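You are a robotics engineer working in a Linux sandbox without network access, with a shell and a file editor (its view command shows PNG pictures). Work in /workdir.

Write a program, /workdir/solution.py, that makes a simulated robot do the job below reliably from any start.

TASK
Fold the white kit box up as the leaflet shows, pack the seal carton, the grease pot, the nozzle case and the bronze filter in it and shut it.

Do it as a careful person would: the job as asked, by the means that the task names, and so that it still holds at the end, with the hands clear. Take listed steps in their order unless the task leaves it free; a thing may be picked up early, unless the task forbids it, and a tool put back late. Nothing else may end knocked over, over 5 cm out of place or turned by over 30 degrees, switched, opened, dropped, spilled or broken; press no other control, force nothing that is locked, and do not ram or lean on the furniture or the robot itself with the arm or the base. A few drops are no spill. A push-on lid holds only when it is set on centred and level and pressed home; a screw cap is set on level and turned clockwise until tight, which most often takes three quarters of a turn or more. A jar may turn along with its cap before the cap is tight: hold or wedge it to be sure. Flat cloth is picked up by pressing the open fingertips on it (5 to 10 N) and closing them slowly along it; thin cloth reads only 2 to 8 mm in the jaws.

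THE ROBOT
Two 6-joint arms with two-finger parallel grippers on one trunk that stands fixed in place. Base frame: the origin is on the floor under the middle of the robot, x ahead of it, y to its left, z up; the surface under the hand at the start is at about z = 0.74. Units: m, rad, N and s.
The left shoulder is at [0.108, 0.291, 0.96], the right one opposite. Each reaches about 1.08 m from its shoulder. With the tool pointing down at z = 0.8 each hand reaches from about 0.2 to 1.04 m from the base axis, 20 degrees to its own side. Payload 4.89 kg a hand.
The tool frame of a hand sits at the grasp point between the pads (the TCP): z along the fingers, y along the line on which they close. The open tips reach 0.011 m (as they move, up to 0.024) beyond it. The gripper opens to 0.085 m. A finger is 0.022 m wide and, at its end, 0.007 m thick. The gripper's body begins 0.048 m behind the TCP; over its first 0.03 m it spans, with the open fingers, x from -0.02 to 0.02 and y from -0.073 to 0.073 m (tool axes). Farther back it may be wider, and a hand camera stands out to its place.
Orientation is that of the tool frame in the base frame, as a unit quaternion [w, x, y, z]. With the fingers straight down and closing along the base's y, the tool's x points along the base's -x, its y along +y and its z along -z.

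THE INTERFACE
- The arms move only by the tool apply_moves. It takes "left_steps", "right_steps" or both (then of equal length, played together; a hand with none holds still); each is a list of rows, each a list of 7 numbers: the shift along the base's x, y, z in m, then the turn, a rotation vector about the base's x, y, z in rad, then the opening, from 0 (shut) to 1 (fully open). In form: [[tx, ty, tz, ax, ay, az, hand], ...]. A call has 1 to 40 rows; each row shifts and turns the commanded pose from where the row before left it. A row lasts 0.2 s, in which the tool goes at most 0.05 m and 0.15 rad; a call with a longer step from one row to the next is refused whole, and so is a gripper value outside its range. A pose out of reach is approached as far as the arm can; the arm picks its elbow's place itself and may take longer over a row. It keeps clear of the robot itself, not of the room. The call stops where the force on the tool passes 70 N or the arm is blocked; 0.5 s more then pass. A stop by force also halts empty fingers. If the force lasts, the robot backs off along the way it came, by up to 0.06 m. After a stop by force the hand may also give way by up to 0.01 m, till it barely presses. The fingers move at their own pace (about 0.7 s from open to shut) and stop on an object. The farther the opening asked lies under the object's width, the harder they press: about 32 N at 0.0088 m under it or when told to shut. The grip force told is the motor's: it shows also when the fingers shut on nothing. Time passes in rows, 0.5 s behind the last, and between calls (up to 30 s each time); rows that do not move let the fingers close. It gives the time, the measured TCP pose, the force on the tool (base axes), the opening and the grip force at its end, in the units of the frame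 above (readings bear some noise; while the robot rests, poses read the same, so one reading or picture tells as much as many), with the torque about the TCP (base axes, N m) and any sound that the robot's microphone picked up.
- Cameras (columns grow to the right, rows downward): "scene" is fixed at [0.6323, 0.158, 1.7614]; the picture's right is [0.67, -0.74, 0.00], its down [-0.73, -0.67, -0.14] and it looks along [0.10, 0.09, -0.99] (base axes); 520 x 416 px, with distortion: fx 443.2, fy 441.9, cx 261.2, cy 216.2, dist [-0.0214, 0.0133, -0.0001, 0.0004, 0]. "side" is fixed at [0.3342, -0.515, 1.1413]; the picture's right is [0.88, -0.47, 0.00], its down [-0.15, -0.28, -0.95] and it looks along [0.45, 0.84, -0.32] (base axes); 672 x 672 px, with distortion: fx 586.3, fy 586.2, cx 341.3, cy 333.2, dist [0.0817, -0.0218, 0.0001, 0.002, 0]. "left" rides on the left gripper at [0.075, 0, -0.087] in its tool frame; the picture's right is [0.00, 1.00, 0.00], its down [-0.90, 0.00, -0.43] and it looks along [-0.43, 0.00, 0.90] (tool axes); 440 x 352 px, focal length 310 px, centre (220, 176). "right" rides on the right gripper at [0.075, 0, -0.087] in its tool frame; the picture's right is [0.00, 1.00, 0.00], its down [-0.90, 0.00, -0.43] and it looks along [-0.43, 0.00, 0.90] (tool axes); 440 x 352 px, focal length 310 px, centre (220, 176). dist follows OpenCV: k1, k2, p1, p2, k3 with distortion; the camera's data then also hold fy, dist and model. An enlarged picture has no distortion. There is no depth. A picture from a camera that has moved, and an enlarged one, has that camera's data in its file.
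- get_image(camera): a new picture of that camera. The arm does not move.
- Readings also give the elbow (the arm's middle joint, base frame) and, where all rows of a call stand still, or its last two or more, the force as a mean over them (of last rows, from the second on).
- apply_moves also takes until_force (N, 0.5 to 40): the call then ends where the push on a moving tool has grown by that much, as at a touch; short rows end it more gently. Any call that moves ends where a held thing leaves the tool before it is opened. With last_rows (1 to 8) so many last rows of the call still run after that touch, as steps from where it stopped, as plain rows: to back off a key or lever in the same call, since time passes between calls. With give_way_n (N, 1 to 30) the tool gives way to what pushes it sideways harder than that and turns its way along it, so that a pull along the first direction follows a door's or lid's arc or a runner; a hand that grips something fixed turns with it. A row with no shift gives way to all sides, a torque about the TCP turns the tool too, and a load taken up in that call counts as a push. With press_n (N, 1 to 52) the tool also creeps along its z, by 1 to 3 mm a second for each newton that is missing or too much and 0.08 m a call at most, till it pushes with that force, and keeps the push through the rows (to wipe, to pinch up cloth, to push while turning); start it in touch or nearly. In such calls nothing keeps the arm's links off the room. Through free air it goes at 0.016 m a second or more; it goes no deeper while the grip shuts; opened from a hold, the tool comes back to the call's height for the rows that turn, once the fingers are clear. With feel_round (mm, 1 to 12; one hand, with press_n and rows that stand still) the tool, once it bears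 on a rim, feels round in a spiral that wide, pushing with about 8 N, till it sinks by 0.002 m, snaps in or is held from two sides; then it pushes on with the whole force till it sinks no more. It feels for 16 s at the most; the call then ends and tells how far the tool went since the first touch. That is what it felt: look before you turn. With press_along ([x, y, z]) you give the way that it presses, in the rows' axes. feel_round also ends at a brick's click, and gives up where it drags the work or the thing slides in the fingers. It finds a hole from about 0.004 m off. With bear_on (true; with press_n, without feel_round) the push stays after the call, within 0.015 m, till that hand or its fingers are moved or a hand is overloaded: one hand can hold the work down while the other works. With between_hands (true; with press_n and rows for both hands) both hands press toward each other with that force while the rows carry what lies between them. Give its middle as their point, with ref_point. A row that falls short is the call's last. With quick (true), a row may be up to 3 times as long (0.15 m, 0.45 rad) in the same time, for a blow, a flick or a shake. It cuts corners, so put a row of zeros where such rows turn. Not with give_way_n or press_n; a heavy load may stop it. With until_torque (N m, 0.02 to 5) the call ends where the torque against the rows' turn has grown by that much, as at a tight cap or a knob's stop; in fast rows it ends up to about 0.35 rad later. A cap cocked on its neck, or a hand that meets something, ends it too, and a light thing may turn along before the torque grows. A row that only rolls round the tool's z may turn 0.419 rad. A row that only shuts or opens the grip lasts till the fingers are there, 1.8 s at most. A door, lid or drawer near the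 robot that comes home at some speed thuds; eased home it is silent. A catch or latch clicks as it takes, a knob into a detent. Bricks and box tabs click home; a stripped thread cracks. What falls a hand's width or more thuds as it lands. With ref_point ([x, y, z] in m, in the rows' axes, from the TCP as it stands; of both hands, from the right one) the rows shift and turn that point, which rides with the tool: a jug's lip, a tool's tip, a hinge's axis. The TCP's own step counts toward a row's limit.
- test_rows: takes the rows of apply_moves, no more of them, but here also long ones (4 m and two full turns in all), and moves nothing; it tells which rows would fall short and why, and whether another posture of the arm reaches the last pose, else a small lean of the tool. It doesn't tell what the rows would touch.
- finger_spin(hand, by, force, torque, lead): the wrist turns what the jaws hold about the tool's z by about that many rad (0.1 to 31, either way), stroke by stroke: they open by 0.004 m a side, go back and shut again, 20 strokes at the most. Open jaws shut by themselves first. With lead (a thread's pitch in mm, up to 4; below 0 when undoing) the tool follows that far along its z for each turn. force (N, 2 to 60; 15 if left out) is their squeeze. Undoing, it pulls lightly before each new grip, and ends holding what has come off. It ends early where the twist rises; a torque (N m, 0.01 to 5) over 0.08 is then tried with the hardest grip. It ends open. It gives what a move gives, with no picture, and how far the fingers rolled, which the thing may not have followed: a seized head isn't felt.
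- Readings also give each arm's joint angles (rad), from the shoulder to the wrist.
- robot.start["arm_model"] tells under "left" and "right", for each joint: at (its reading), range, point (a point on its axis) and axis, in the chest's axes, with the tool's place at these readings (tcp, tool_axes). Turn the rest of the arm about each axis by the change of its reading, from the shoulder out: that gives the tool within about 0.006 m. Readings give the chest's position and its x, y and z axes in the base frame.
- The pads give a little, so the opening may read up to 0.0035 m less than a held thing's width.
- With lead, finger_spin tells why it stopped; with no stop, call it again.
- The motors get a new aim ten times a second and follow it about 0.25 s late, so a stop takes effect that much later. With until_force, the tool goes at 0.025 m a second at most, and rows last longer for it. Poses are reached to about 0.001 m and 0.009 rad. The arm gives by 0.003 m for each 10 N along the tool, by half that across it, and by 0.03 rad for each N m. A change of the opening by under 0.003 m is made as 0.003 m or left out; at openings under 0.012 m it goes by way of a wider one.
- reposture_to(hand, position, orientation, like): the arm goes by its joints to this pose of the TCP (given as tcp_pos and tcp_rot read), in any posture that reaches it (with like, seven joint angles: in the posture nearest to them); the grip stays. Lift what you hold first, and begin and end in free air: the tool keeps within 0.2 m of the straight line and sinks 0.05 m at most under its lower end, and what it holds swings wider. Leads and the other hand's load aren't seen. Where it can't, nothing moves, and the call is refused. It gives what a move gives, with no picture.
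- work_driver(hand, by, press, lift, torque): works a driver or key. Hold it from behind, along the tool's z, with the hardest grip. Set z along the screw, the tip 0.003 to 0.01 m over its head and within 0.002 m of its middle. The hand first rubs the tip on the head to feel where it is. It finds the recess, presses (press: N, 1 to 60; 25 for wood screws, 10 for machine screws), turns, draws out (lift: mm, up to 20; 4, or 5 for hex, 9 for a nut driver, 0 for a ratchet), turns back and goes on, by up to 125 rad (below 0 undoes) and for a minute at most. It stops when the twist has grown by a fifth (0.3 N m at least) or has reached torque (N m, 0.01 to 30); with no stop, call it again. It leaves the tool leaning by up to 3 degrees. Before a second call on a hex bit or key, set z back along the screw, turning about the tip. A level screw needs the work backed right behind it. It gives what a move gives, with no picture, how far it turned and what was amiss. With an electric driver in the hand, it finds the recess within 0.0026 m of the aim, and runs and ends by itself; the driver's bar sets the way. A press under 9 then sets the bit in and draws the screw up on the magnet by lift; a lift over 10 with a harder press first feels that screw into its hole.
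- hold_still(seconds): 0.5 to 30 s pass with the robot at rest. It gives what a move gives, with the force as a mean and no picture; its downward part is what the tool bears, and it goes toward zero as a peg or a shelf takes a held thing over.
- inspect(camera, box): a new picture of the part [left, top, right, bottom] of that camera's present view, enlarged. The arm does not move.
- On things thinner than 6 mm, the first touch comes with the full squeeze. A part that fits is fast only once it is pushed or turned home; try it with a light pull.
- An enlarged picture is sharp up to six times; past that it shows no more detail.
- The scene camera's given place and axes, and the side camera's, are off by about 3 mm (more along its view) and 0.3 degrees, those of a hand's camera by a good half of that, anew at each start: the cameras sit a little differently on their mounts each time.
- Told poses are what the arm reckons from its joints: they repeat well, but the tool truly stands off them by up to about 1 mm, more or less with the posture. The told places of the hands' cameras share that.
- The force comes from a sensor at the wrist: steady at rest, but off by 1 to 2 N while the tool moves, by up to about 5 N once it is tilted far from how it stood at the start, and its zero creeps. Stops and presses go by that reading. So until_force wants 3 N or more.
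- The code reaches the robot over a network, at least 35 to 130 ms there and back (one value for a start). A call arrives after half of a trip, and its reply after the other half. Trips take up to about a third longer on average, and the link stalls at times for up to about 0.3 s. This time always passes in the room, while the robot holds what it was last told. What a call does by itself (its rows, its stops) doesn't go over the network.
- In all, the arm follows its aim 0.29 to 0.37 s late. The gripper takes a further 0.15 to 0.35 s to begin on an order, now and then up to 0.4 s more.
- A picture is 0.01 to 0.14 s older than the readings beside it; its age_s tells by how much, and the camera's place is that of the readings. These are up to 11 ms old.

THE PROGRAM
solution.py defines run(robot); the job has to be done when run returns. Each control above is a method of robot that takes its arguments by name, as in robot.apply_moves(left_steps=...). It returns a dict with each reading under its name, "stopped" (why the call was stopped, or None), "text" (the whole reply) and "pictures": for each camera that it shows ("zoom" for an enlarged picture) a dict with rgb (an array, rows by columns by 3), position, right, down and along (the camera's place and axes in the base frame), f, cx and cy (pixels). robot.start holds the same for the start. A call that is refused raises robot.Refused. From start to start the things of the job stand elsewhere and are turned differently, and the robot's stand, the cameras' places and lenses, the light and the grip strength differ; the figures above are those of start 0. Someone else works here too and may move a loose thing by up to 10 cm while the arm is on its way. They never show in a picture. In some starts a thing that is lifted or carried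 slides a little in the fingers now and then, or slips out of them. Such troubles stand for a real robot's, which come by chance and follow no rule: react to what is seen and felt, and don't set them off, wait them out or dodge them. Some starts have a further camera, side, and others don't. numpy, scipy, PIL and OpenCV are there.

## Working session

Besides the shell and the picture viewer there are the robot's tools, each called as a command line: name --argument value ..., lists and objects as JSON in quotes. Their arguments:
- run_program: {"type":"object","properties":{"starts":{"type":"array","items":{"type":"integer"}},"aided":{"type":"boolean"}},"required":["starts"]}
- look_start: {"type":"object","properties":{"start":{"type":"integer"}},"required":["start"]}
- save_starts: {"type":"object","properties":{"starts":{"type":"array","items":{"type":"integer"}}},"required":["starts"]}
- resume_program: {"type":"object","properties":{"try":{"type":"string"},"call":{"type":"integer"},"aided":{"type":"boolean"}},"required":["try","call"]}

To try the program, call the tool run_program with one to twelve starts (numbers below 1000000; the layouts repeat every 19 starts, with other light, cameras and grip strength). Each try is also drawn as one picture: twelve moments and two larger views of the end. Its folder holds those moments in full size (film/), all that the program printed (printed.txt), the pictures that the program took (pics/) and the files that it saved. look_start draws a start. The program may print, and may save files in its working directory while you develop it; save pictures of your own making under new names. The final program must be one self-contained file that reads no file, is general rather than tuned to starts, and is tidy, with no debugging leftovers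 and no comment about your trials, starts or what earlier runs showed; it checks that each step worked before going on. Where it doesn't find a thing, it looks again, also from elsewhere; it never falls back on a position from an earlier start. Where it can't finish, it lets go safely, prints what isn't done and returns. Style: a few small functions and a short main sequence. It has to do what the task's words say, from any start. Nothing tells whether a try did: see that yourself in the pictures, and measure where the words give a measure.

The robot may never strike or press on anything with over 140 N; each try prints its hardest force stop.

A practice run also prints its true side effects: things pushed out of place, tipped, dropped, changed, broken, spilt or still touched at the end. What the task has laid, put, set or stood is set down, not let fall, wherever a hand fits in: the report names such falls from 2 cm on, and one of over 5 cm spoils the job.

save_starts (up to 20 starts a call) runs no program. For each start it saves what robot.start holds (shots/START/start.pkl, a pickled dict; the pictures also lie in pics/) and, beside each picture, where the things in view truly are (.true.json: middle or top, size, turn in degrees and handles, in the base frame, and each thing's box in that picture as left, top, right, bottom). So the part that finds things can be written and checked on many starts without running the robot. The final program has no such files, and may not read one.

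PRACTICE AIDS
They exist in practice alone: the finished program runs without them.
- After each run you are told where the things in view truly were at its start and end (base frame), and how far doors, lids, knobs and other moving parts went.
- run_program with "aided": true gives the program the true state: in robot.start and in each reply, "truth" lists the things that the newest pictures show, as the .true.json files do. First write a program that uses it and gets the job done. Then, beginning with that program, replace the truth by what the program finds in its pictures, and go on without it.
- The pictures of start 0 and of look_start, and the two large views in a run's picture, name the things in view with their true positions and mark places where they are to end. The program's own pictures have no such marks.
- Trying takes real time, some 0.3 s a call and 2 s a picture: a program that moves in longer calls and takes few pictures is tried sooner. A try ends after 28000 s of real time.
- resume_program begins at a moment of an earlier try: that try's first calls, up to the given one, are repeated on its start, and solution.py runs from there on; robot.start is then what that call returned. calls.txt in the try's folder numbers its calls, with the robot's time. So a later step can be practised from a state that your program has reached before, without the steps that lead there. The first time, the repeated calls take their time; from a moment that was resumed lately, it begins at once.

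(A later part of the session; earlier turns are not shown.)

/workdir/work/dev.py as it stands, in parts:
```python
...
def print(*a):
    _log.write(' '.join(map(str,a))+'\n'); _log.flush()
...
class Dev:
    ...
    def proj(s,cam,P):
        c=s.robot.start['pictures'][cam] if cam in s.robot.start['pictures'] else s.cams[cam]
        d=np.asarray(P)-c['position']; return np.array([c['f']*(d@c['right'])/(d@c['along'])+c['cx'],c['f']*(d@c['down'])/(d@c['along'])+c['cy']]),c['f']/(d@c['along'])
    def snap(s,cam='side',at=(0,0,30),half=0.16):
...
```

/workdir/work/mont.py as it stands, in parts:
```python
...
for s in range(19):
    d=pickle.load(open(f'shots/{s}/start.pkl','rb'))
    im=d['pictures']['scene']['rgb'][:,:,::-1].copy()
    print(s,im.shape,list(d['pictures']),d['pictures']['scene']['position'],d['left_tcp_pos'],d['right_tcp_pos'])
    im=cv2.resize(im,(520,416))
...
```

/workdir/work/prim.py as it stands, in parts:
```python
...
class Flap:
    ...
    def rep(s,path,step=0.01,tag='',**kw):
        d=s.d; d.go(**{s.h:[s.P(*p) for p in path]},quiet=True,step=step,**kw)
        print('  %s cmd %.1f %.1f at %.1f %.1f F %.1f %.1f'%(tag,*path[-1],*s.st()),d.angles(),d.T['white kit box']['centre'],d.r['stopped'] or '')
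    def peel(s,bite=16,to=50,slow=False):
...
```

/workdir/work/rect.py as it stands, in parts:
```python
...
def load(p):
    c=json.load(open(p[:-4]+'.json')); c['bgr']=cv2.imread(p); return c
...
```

View /workdir/work/a.png

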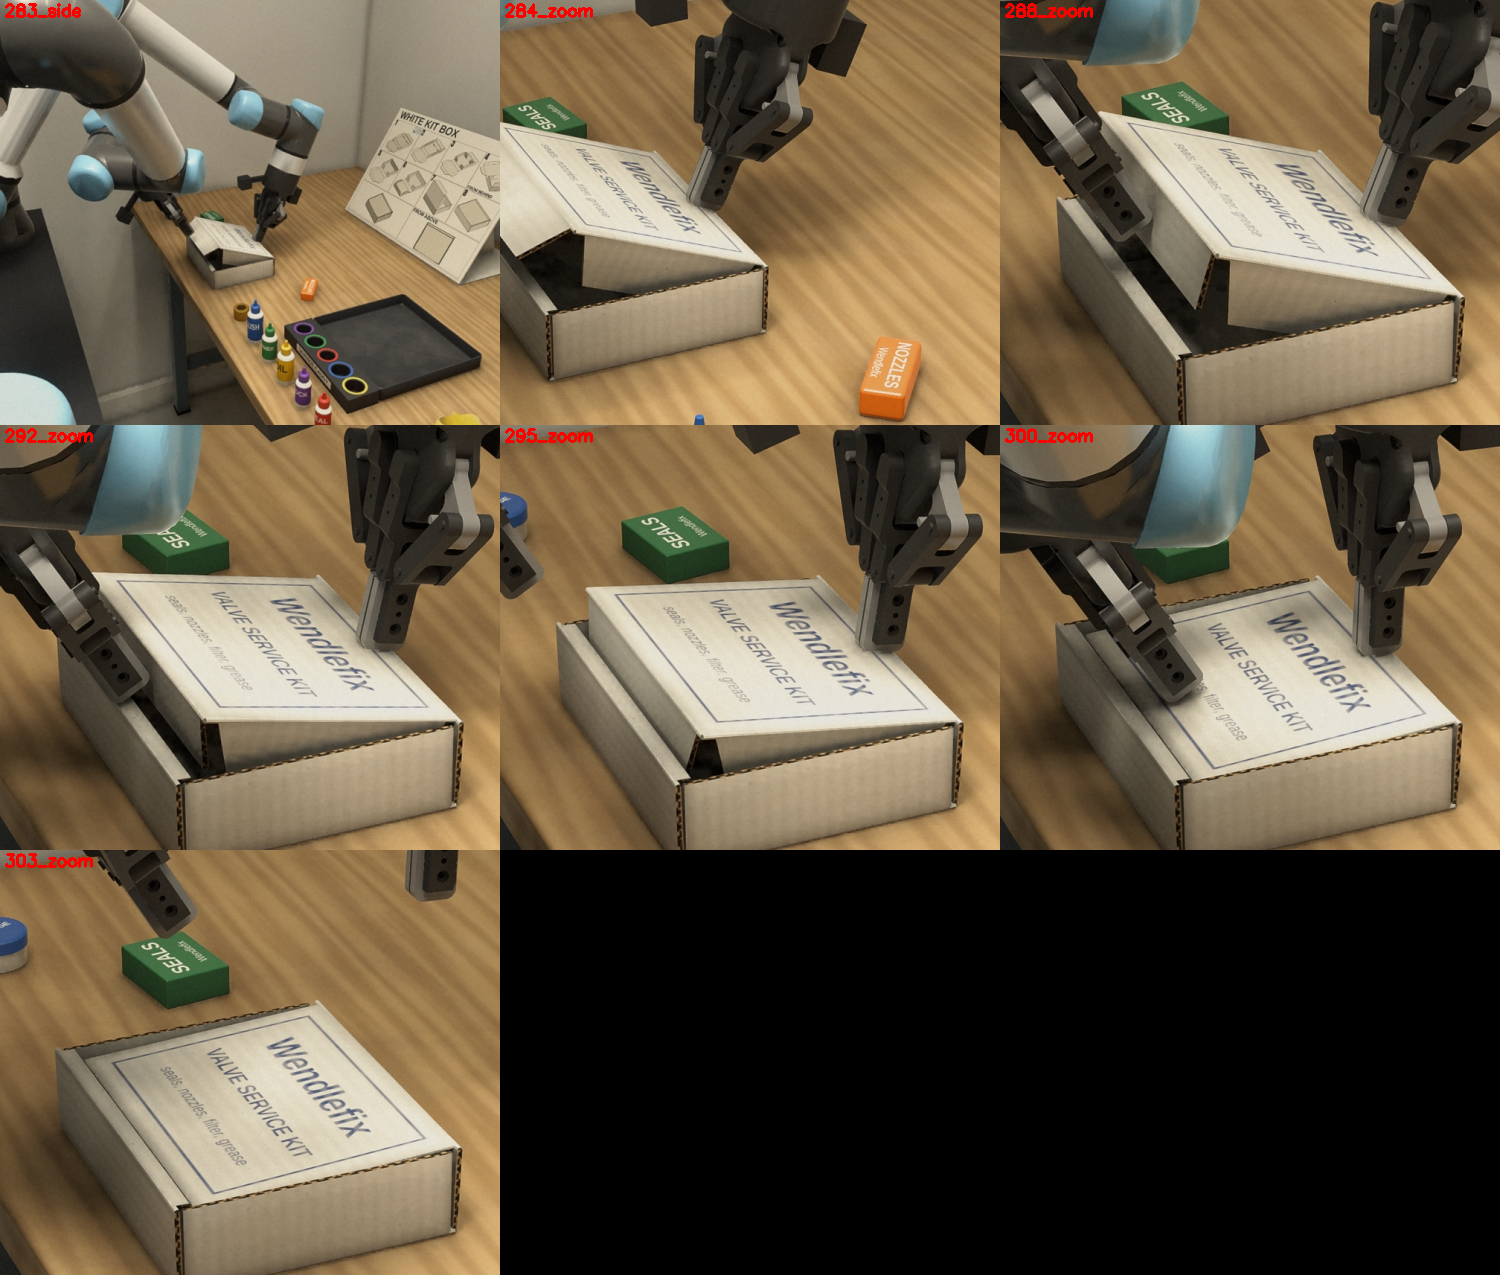

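```bash
cd /workdir; cp work/fw.py work/fw_ok.py; python - <<'EOF'
import pickle, numpy as np, cv2, json
ims=[]
for s in range(19):
    d=pickle.load(open(f'shots/{s}/start.pkl','rb'))
    c=d['pictures']['scene']
    im=cv2.resize(c['rgb'][:,:,::-1].copy(),(400,320)); cv2.putText(im,str(s),(5,25),0,1,(0,0,255),2); ims.append(im)
    T={}
    for k in d['pictures']:
        for t in json.load(open(f'shots/{s}/pics/000_{k}.true.json'))['things']: T[t['name']]=t
    print(s,c['rgb'].shape[:2],np.round(c['position'],2),np.round(c['along'],2),round(c['f']),'side' in d['pictures'],np.round(d['left_tcp_pos'],2),np.round(d['right_tcp_pos'],2),T['white kit box']['centre'][2],np.round(d['chest position'],3))
ims.append(ims[0]*0)
cv2.imwrite('work/m0.png',np.vstack([np.hstack(ims[i*5:i*5+5]) for i in range(4)]))
print({k:(v if k!='rgb' else v.shape) for k,v in d['pictures']['scene'].items()})
print({k:(v if k!='rgb' else v.shape) for k,v in d['pictures']['left'].items()})
print(list(d))
EOF
```

```text
0 (416, 520) [0.63 0.16 1.76] [ 0.1   0.09 -0.99] 443 True [0.57 0.47 1.07] [ 0.56 -0.06  1.07] 0.741 [-0.   -0.    0.96]
1 (416, 520) [0.31 0.05 2.04] [ 0.29  0.15 -0.95] 564 True [0.66 0.4  1.06] [ 0.56 -0.06  1.  ] 0.741 [0.   0.   0.96]
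2 (416, 520) [0.39 0.17 1.77] [ 0.24  0.1  -0.97] 420 True [0.59 0.46 0.98] [ 0.56 -0.01  1.07] 0.741 [-0.   -0.    0.96]
3 (416, 520) [0.45 0.21 1.76] [ 0.03 -0.07 -1.  ] 407 True [0.48 0.43 1.02] [ 0.56 -0.06  1.02] 0.741 [-0.    0.    0.96]
4 (416, 520) [0.53 0.23 1.79] [ 0.16 -0.16 -0.97] 451 True [0.45 0.33 1.02] [ 0.56 -0.03  0.99] 0.741 [-0.    0.    0.96]
5 (416, 520) [0.41 0.41 1.73] [ 0.21 -0.32 -0.93] 442 True [0.44 0.47 1.04] [ 0.6  -0.05  1.02] 0.741 [0.   0.   0.96]
6 (416, 520) [0.34 0.01 1.75] [ 0.19  0.17 -0.97] 395 True [0.48 0.38 1.03] [ 0.56 -0.04  1.03] 0.741 [-0.   -0.    0.96]
7 (416, 520) [0.67 0.07 1.72] [-0.01  0.07 -1.  ] 478 True [0.53 0.29 1.05] [ 0.54 -0.14  1.07] 0.741 [ 0.   -0.    0.96]
8 (416, 520) [0.57 0.25 1.74] [ 0.14 -0.14 -0.98] 428 True [0.53 0.38 0.99] [ 0.59 -0.09  0.98] 0.741 [-0.   -0.    0.96]
9 (416, 520) [0.38 0.08 1.76] [ 0.16  0.15 -0.98] 342 True [0.57 0.43 1.02] [ 0.56 -0.04  1.06] 0.741 [0.   0.   0.96]
10 (416, 520) [0.39 0.25 1.81] [ 0.13 -0.09 -0.99] 349 True [0.45 0.46 1.01] [0.56 0.02 1.04] 0.741 [-0.   -0.    0.96]
11 (416, 520) [0.55 0.05 1.78] [ 0.07  0.12 -0.99] 418 True [0.45 0.34 1.05] [ 0.6  -0.12  1.04] 0.741 [-0.    0.    0.96]
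12 (416, 520) [0.47 0.07 1.78] [ 0.11  0.11 -0.99] 360 True [0.5  0.41 1.03] [ 0.65 -0.04  0.97] 0.742 [-0.   -0.    0.96]
13 (416, 520) [0.66 0.35 1.72] [ 0.14 -0.22 -0.96] 509 True [0.62 0.4  1.03] [ 0.56 -0.07  1.07] 0.742 [0.   0.   0.96]
14 (416, 520) [0.57 0.26 1.82] [ 0.09 -0.12 -0.99] 449 True [0.52 0.35 1.07] [ 0.64 -0.08  1.  ] 0.741 [-0.    0.    0.96]
15 (416, 520) [ 0.63 -0.01  1.75] [ 0.09  0.24 -0.97] 437 True [0.56 0.33 0.99] [ 0.55 -0.1   1.07] 0.741 [ 0.   -0.    0.96]
16 (416, 520) [0.66 0.   1.79] [ 0.06  0.16 -0.99] 412 True [0.55 0.38 1.07] [ 0.56 -0.07  1.05] 0.741 [0.   0.   0.96]
17 (416, 520) [0.16 0.04 2.03] [ 0.35  0.09 -0.93] 564 True [0.59 0.37 1.04] [ 0.54 -0.15  1.07] 0.742 [-0.   -0.    0.96]
18 (416, 520) [0.32 0.12 2.01] [ 0.34  0.08 -0.94] 564 True [0.66 0.42 1.01] [ 0.56 -0.06  1.06] 0.741 [0.   0.   0.96]
{'position': array([0.3237, 0.1163, 2.0114]), 'right': array([ 0.2301, -0.9732,  0.    ]), 'down': array([-0.9125, -0.2157, -0.3477]), 'along': array([ 0.3383,  0.08  , -0.9376]), 'f': 563.9, 'cx': 261.2, 'cy': 216.2, 'fy': 562.3, 'dist': array([-0.0214,  0.0133, -0.0001,  0.0004,  0.    ]), 'model': 'radial', 'age_s': 0.022, 'rgb': (416, 520, 3)}
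{'position': array([0.5863, 0.4241, 1.0978]), 'right': array([0.0034, 1.    , 0.001 ]), 'down': array([ 0.901 , -0.0035,  0.4339]), 'along': array([ 4.339e-01, -7.000e-04, -9.010e-01]), 'f': 309.7, 'cx': 220.0, 'cy': 176.0, 'age_s': 0.029, 'rgb': (352, 440, 3)}
['stopped', 'text', 'time_s', 'left_tcp_pos', 'left_tcp_rot', 'left_ft_force', 'left_ft_torque', 'left_finger_gap', 'left_grip_force', 'left_joint angles', 'left_elbow', 'right_tcp_pos', 'right_tcp_rot', 'right_ft_force', 'right_ft_torque', 'right_finger_gap', 'right_grip_force', 'right_joint angles', 'right_elbow', 'chest position', 'chest axes', 'pictures', 'arm_model']
```

View /workdir/work/m0.png

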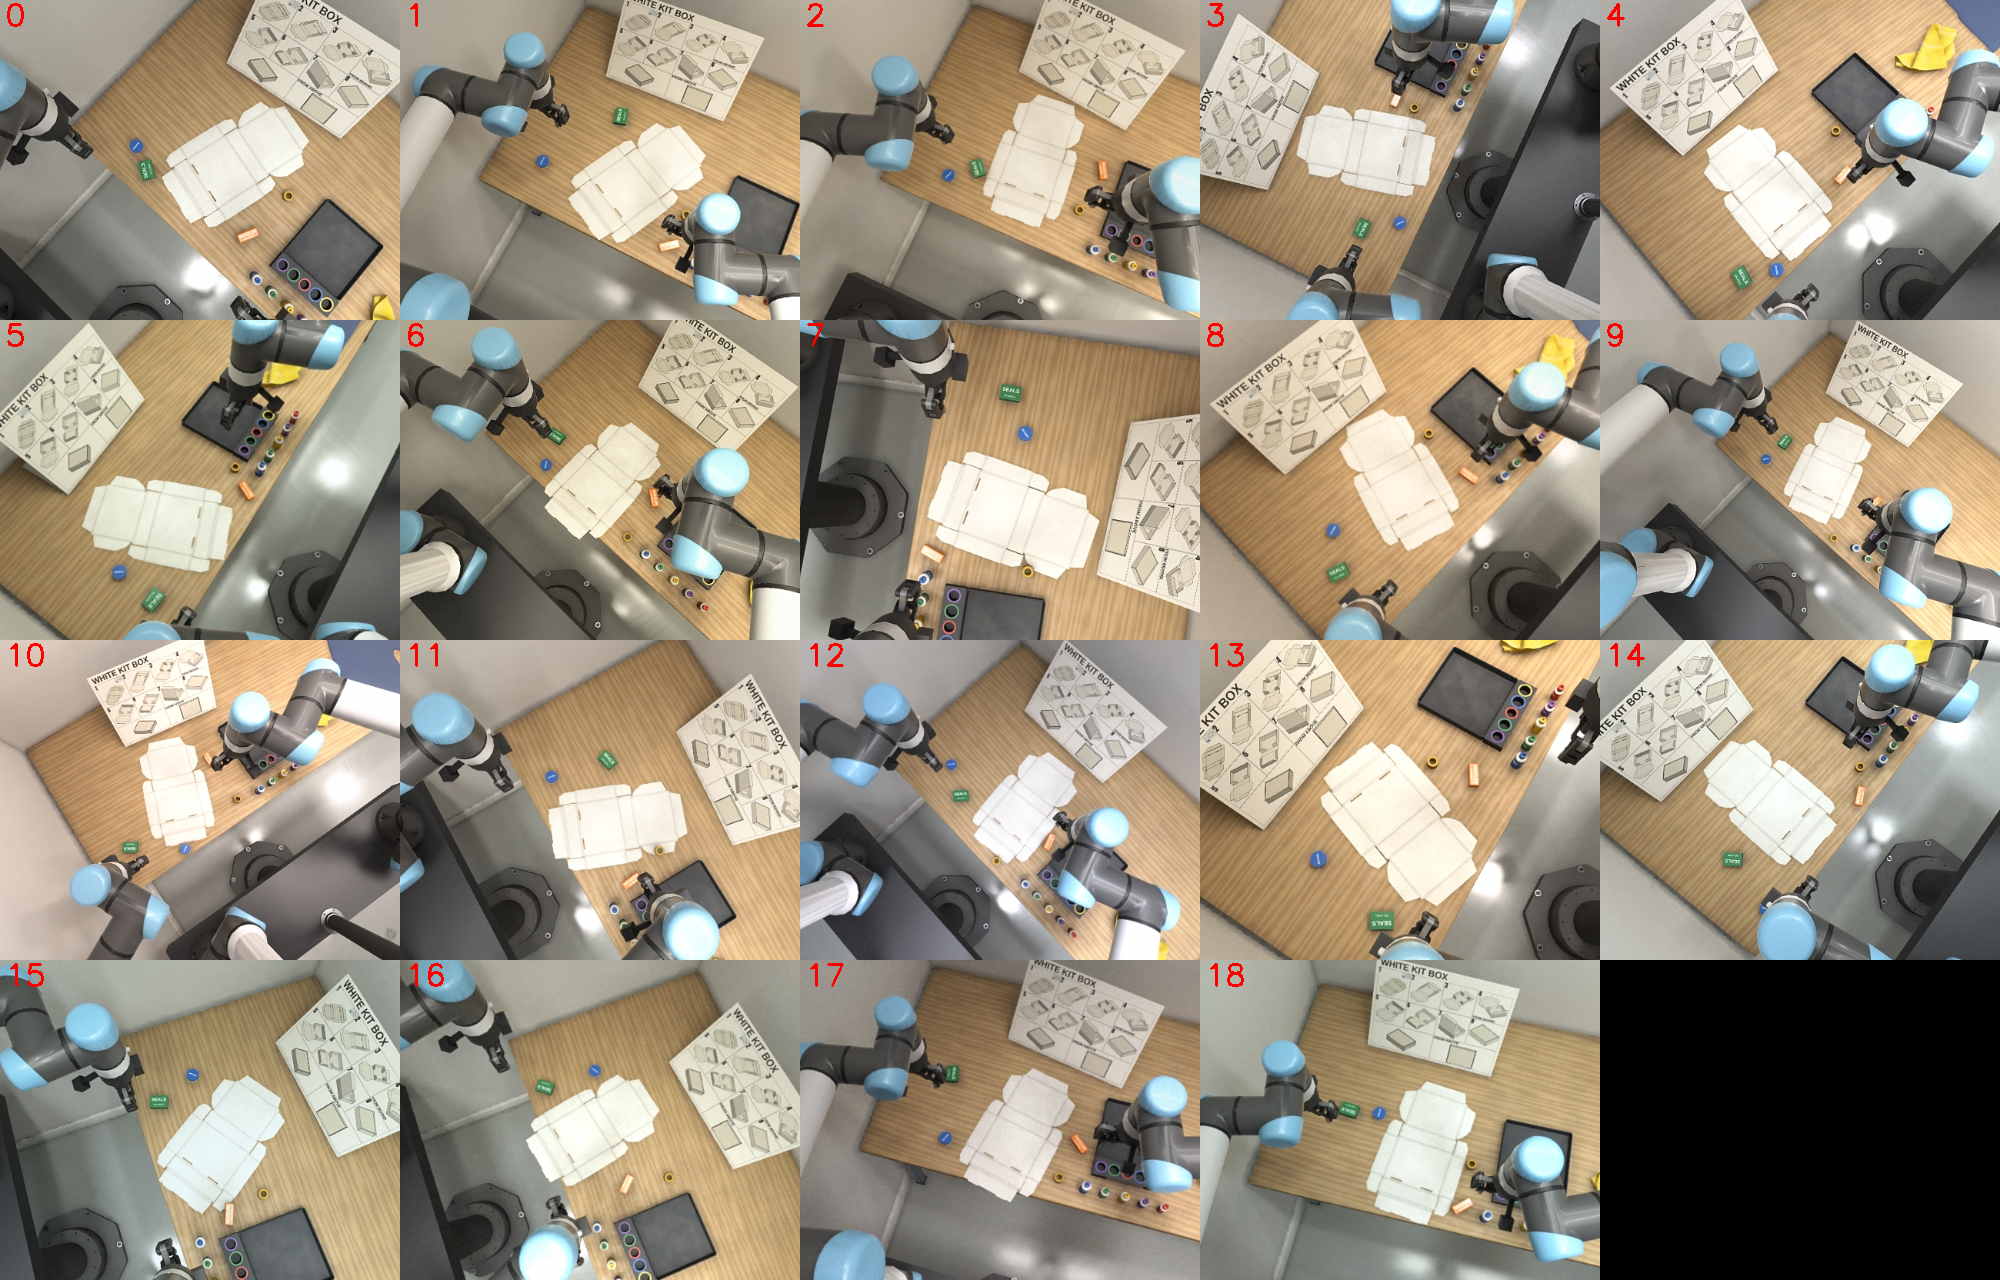

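```bash
cd /workdir; cat > work/data.py <<'EOF'
import pickle, json, numpy as np, cv2
ITEMS=['seal carton','grease pot','nozzle case','bronze filter']
def load(s):
    d=pickle.load(open(f'/workdir/shots/{s}/start.pkl','rb')); T={}; vis={}
    for k in d['pictures']:
        th=json.load(open(f'/workdir/shots/{s}/pics/000_{k}.true.json'))['things']; vis[k]={t['name']:t for t in th}
        for t in th: T[t['name']]=t
    return d,T,vis
EOF
python - <<'EOF'
import sys; sys.path.insert(0,'work')
from data import *
rows=[]; sizes=set()
for n in ITEMS:
  for cams in (['scene'],['left','right']):
    row=[]
    for s in range(19):
        d,T,vis=load(s); im=np.zeros((100,100,3),np.uint8)
        if n in T: sizes.add((n,tuple(T[n]['size'])))
        sizes.add(('box',tuple(T['white kit box']['size']),tuple(T.get('white kit box lid',{}).get('size',[]))))
        for c in cams:
            if n in vis[c]:
                t=vis[c][n]; b=[t[k] for k in t if k.startswith('box')][0]; u,v=(b[0]+b[2])/2,(b[1]+b[3])/2; h=20 if c=='scene' else 45
                im=cv2.resize(cv2.getRectSubPix(d['pictures'][c]['rgb'],(2*h,2*h),(u,v)),(100,100),interpolation=cv2.INTER_CUBIC)[:,:,::-1]
        row.append(im)
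    rows.append(np.hstack(row))
cv2.imwrite('work/a.png',np.vstack(rows)); print(sizes)
EOF
```

```text
Traceback (most recent call last):
  File "<stdin>", line 13, in <module>
IndexError: list index out of range
```

View /workdir/work/a.png

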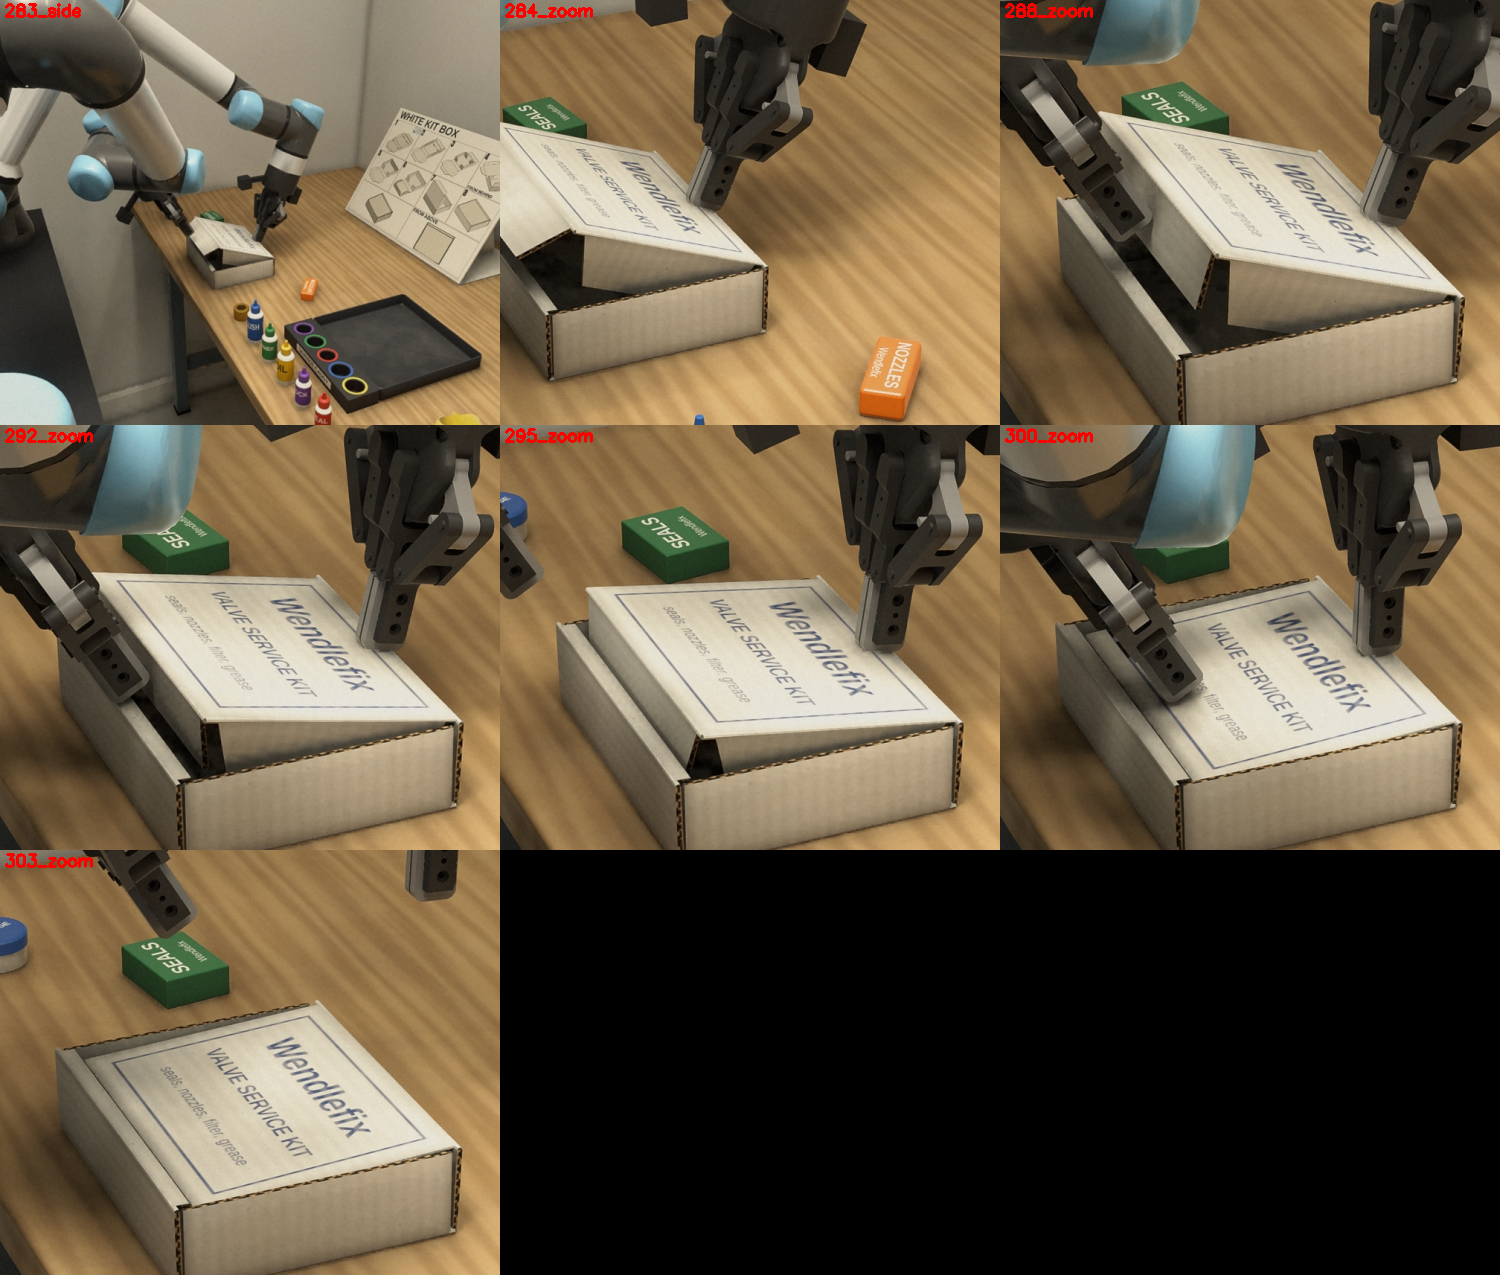

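```bash
cd /workdir; ls; ls work; cat work/dev.py; echo ------; cat work/prim.py
```

```text
pics
runs
shots
solution.py
start0
work
a.png
b.png
blank_raw.png
clear.py
data.py
dev.py
e1.py
e2.py
fw.py
fw_ok.py
hand.py
l.sh
last.sh
m0.png
m1.png
mont.py
prim.py
rect.py
sheet.py
top.py
import numpy as np, json
from scipy.spatial.transform import Rotation as Rot
MM=0.001
_log=open('log.txt','w')
def print(*a):
    _log.write(' '.join(map(str,a))+'\n'); _log.flush()
def quat2R(q): return Rot.from_quat([q[1],q[2],q[3],q[0]])
def rv(axis,deg): return Rot.from_rotvec(np.asarray(axis,float)*np.radians(deg))
DOWN=quat2R([0,0,1,0])
SHORT={'left front ear':'LFE','right front ear':'RFE','left back ear':'LBE','right back ear':'RBE','left side':'LS','right side':'RS','front wall':'FW','wall top':'WT','inner wall':'IW','back wall':'BW'}
class Dev:
    def __init__(s,robot):
        s.robot=robot; s.r=robot.start; s.cmd={}; s.T={}; s.n=0
        s.note(s.r)
        for h in ('left','right'):
            s.sync(h); s.cmd[h][2]=min(1,s.r[h+'_finger_gap']/0.085)
        s.table=0.74
        s.frame()
    def note(s,r):
        s.seen=[]
        for t in r.get('truth',[]): s.T[t['name']]=t; s.seen.append(t['name'])
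    def frame(s):
        t=s.T['white kit box']; s.O=np.array([t['centre'][0],t['centre'][1],s.table]); s.B=rv([0,0,1],t['yaw']+90)
    def W(s,x,y,z): return s.O+s.B.apply(np.array([x,y,z])*MM)
    def L(s,p): return s.B.inv().apply(np.asarray(p)-s.O)/MM
    def meas(s,h): return np.array(s.r[h+'_tcp_pos']),quat2R(s.r[h+'_tcp_rot'])
    def sync(s,h):
        p,R=s.meas(h); s.cmd[h]=[p,R,s.cmd[h][2] if h in s.cmd else 1]
    def ori(s,cam,lean=0,leandir=None):
        """camera side toward box-frame heading cam (deg); body leans toward leandir"""
        if leandir is None: leandir=cam
        a=np.radians(leandir)
        return s.B*rv([-np.sin(a),np.cos(a),0],lean)*rv([0,0,1],cam-180)*DOWN
    @staticmethod
    def reach(o):
        return np.interp(o,[0,.25,.5,.75,1],[.0242,.0244,.0225,.0182,.0111])
    def tip(s,x,y,z,R,o):
        return (s.W(x,y,z)-R.apply([0,0,s.reach(o)]),R,o)
    def at(s,x,y,z,R,o,tx=0,ty=0,tz=0):
        '''tool point (tx,ty,tz from the tips, mm) at box point'''
        return (s.W(x,y,z)-R.apply([tx*MM,ty*MM,s.reach(o)+tz*MM]),R,o)
    def rows(s,h,path,counts):
        p,R,o=s.cmd[h]; out=[]
        for (p1,R1,o1),n in zip(path,counts):
            d=(p1-p)/n; w=(R1*R.inv()).as_rotvec()/n
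            for i in range(n): out.append([*map(float,d),*map(float,w),float(o1)])
            p,R,o=p1,R1,o1
        return out
    def go(s,step=0.04,turn=0.14,tag='',quiet=False,**kw):
        paths={h:kw.pop(h) for h in ('left','right') if h in kw}
        paths={h:(v if isinstance(v,list) else [v]) for h,v in paths.items()}
        counts=None
        for h,path in paths.items():
            p,R,_=s.cmd[h]; c=[]
            for p1,R1,_ in path:
                c.append(max(1,int(np.ceil(max(np.linalg.norm(p1-p)/step,(R1*R.inv()).magnitude()/turn)-1e-6)))); p,R=p1,R1
            counts=c if counts is None else np.maximum(counts,c)
        rows={h:s.rows(h,path,counts) for h,path in paths.items()}
        for i in range(0,sum(counts),40):
            s.r=s.robot.apply_moves(**{h+'_steps':r[i:i+40] for h,r in rows.items()},**kw); s.note(s.r); s.n+=1
            if s.r['stopped']: break
        for h,path in paths.items():
            s.cmd[h]=list(path[-1])
            if s.r['stopped'] or 'press_n' in kw: s.sync(h)
        if not quiet: s.log(tag,paths)
        return s.r
    def shift(s,h,x,y,z,o=None):
        p,R,o0=s.cmd[h]; return (p+s.B.apply(np.array([x,y,z])*MM),R,o0 if o is None else o)
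    def angles(s):
        return ' '.join('%s=%.0f'%(SHORT.get(n[14:],n[14:]),s.T[n]['now']) for n in s.seen if 'now' in s.T[n] and abs(s.T[n]['now'])>0.6)
    def log(s,tag,hands=('left','right')):
        t=s.T['white kit box']; out='%6.1f %s'%(s.r.get('time_s',0),tag)
        for h in hands:
            p,R=s.meas(h); g=s.r[h+'_finger_gap']; tp=s.L(p+R.apply([0,0,s.reach(g/.085)])); F=s.B.inv().apply(s.r[h+'_ft_force'])
            e=s.B.inv().apply(s.cmd[h][0]-p)/MM
            out+=' | %s (%.1f %.1f %.1f) e(%.1f %.1f %.1f) F(%.1f %.1f %.1f) g%.1f'%(h[0].upper(),*tp,*e,*F,g/MM)
        b=s.L(t['centre'])
        out+=' | box(%.0f %.0f %.0f y%.0f t%.0f) %s'%(*b,t['yaw'],t['tilt'],s.angles())
        if s.r['stopped']: out+=' STOP:'+str(s.r['stopped'])[11:70]
        ex=[l for l in s.r['text'].split('\n') if not l.startswith(('left_','right_','time_s','chest','left joints','right joints','stopped','the call'))]
        print(out,*ex)
        if any('out of reach' in l for l in ex) and getattr(s,'strict',True): raise RuntimeError('reach')
    def proj(s,cam,P):
        c=s.robot.start['pictures'][cam] if cam in s.robot.start['pictures'] else s.cams[cam]
        d=np.asarray(P)-c['position']; return np.array([c['f']*(d@c['right'])/(d@c['along'])+c['cx'],c['f']*(d@c['down'])/(d@c['along'])+c['cy']]),c['f']/(d@c['along'])
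    def snap(s,cam='side',at=(0,0,30),half=0.16):
        if not hasattr(s,'cams'): s.cams={}
        if cam not in s.robot.start['pictures'] and cam not in s.cams: s.cams[cam]=s.robot.get_image(camera=cam)['pictures'][cam]
        q,k=s.proj(cam,s.W(*at)); w=half*k
        H,Wd=(672,672) if cam=='side' else (416,520)
        r=s.robot.inspect(camera=cam,box=[int(max(0,q[0]-w)),int(max(0,q[1]-w*H/Wd)),int(min(Wd,q[0]+w)),int(min(H,q[1]+w*H/Wd))]); s.note(r); s.n+=1
        print('       snap',s.n,cam,s.angles())
        return r
def run(robot):
    try: main(robot)
    except Exception:
        import traceback; print(traceback.format_exc()[-500:])
------
def unit(deg): return np.array([np.cos(np.radians(deg)),np.sin(np.radians(deg))])
def hold(d,h,x,y,cam,lean=15,o=0.6,force=30,leandir=None):
    R=d.ori(cam,lean,leandir)
    d.go(**{h:[d.tip(x,y,110,R,o),d.tip(x,y,12,R,o)]},quiet=True)
    d.go(**{h:d.shift(h,0,0,-20)},until_force=4,step=0.005,quiet=True)
    d.go(**{h:[d.shift(h,0,0,0)]*5},press_n=force,press_along=[0,0,-1],bear_on=True,quiet=True)
def up(d,h,z=110):
    p,R,o=d.cmd[h]; d.go(**{h:d.shift(h,0,0,max(0,z-d.L(p+R.apply([0,0,d.reach(o)]))[2]))},quiet=True)
class Flap:
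    """hinge point (x,y), outward heading, length; worker pushes with the finger's narrow side"""
    def __init__(s,d,h,hinge,out,L,face='back',cam=180):
        s.d,s.h,s.H,s.out,s.L=d,h,np.array(hinge,float),out,L; s.R=d.ori(out,0); s.t=(-11,0)
        if face=='back':
            s.R=d.ori(cam,0); s.t=(0,-6.5*np.sign(d.B.inv().apply(s.R.apply([0,1,0]))[:2]@unit(out)))
    def P(s,r,z):
        q=s.H+unit(s.out)*r; return s.d.at(q[0],q[1],z,s.R,0,*s.t)
    def st(s):
        d=s.d;p,R=d.meas(s.h); q=d.L(p+R.apply([s.t[0]*MM,s.t[1]*MM,d.reach(0)])); F=d.B.inv().apply(d.r[s.h+'_ft_force'])-s.F0
        return (q[:2]-s.H)@unit(s.out),q[2],F[:2]@unit(s.out),F[2]
    def rep(s,path,step=0.01,tag='',**kw):
        d=s.d; d.go(**{s.h:[s.P(*p) for p in path]},quiet=True,step=step,**kw)
        print('  %s cmd %.1f %.1f at %.1f %.1f F %.1f %.1f'%(tag,*path[-1],*s.st()),d.angles(),d.T['white kit box']['centre'],d.r['stopped'] or '')
    def peel(s,bite=16,to=50,slow=False):
        d=s.d;h=s.h
        d.go(**{h:[s.P(s.L+6,110),s.P(s.L+6,6)]},quiet=True)
        s.F0=d.B.inv().apply(d.r[h+'_ft_force'])
        d.go(**{h:d.shift(h,0,0,-15)},until_force=4,step=0.005,quiet=True)
        z0=s.st()[1]
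        r=s.L-3; z0-=0.3
        for i in range(4):
            s.rep([(r,z0)],0.003,'bite')
            F=s.st()[2]
            if F>bite-2: break
            r-=min(5,(bite-F)/2.6)
        L=s.st()[0]; b=L-r
        for lo,hi in ((4,to),) if not slow else [(a,a) for a in range(5,to+1,5)]:
            s.rep([(L*np.cos(a)-b,z0+L*np.sin(a)) for a in np.radians(np.arange(lo,hi+1,4))],0.004,'arc')
        assert s.st()[2]>2.5,'slipped'
    def pol(s,a,r):
        a=np.radians(a); return (r*np.cos(a)+1.5*np.sin(a),1.5+r*np.sin(a)-1.5*np.cos(a))
    def face(s,face,cam=180):
        d=s.d; s.R=d.ori(s.out,0); s.t=(-11,0)
        if face=='back':
            s.R=d.ori(cam,0); s.t=(0,-6.5*np.sign(d.B.inv().apply(s.R.apply([0,1,0]))[:2]@unit(s.out)))
def wait(d,t,tag='wait'):
    d.r=d.robot.hold_still(seconds=t); d.note(d.r); d.log(tag,[])
def away(d,h,sg):
    up(d,h,130); d.go(**{h:d.tip(0,sg*200,150,d.ori(180),0)},quiet=True)
def side(d,sg,secs=10):
    h,k=('left','right') if sg>0 else ('right','left')
    d.go(**{h:d.tip(0,sg*170,130,d.ori(180),0),k:d.tip(0,-sg*43,130,d.ori(-sg*90,17),.5)},quiet=True)
    hold(d,k,0,-sg*43,-sg*90,lean=17,o=.5)
    f=Flap(d,h,(0,sg*86.5),sg*90,43.8); f.peel(18,to=52)
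    f.rep([(52,34)]); f.face('side'); f.rep([(54,34),(54,12)],0.04)
    f.rep([(28,14)]+[f.pol(a,33) for a in (60,75,90,105,120,135,145,158)],tag='over')
    wait(d,secs); 
    f.rep([f.pol(a,33) for a in (140,120,100,80,60)]+[(30,30)],tag='rest')
def ear(d,sg,e,to=151,z=11):
    h='left' if sg>0 else 'right'; R=d.ori(sg*90); r=38
    def P(a,b,z=z): return d.tip(e*(66+a),sg*(86.5-b),z,R,0)
    arc=lambda A:[P(r*np.cos(a),r*np.sin(a),z+np.interp(a,[0,1.2,1.8,2.4],[0,3,3,1])) for a in np.radians(A)]
    d.go(**{h:[P(28,-48,65),P(28,-48)]},quiet=True)
    d.go(**{h:arc([-30,-10,10,30,50,70,90,110,125,to,to])},step=0.015,tag='ear')
    d.go(**{h:arc([120,95,70,40])+[P(32,26,65)]},step=0.03,tag='rest')
def upright(d,sg):
    h='left' if sg>0 else 'right'; R=d.ori(sg*90)
    d.go(**{h:[d.tip(0,sg*118,65,R,0),d.tip(0,sg*118,25,R,0)]},quiet=True)
    d.go(**{h:[d.tip(0,sg*96.5,25,R,0)]*2},step=.008,tag='push')
    d.go(**{h:[d.tip(0,sg*118,25,R,0),d.tip(0,sg*118,65,R,0)]},tag='upright')
def park(d,name,h,x,y):
    d.snap('scene',(0,100,0),0.4)
    t=d.T[name]; R=rv([0,0,1],(t['yaw']+90)%180-90 if t['size'][0]!=t['size'][1] else 0)*DOWN
    d.go(**{h:(np.array([*t['centre'][:2],0.90]),R,1)},quiet=True)
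    d.r=d.robot.get_image(camera=h); d.note(d.r); c=d.T[name]['centre']
    d.go(**{h:[(np.array([*c[:2],0.85]),R,.8),(np.array([*c[:2],0.766]),R,.8),(np.array([*c[:2],0.766]),R,0.1)]},quiet=True)
    d.go(**{h:[(np.array([*c[:2],0.85]),R,.1),(np.array([x,y,0.85]),R,.1),(np.array([x,y,0.767]),R,.1),(np.array([x,y,0.767]),R,.1),(np.array([x,y,0.767]),R,.8),(np.array([x,y,0.88]),R,.8)]},quiet=True)
```

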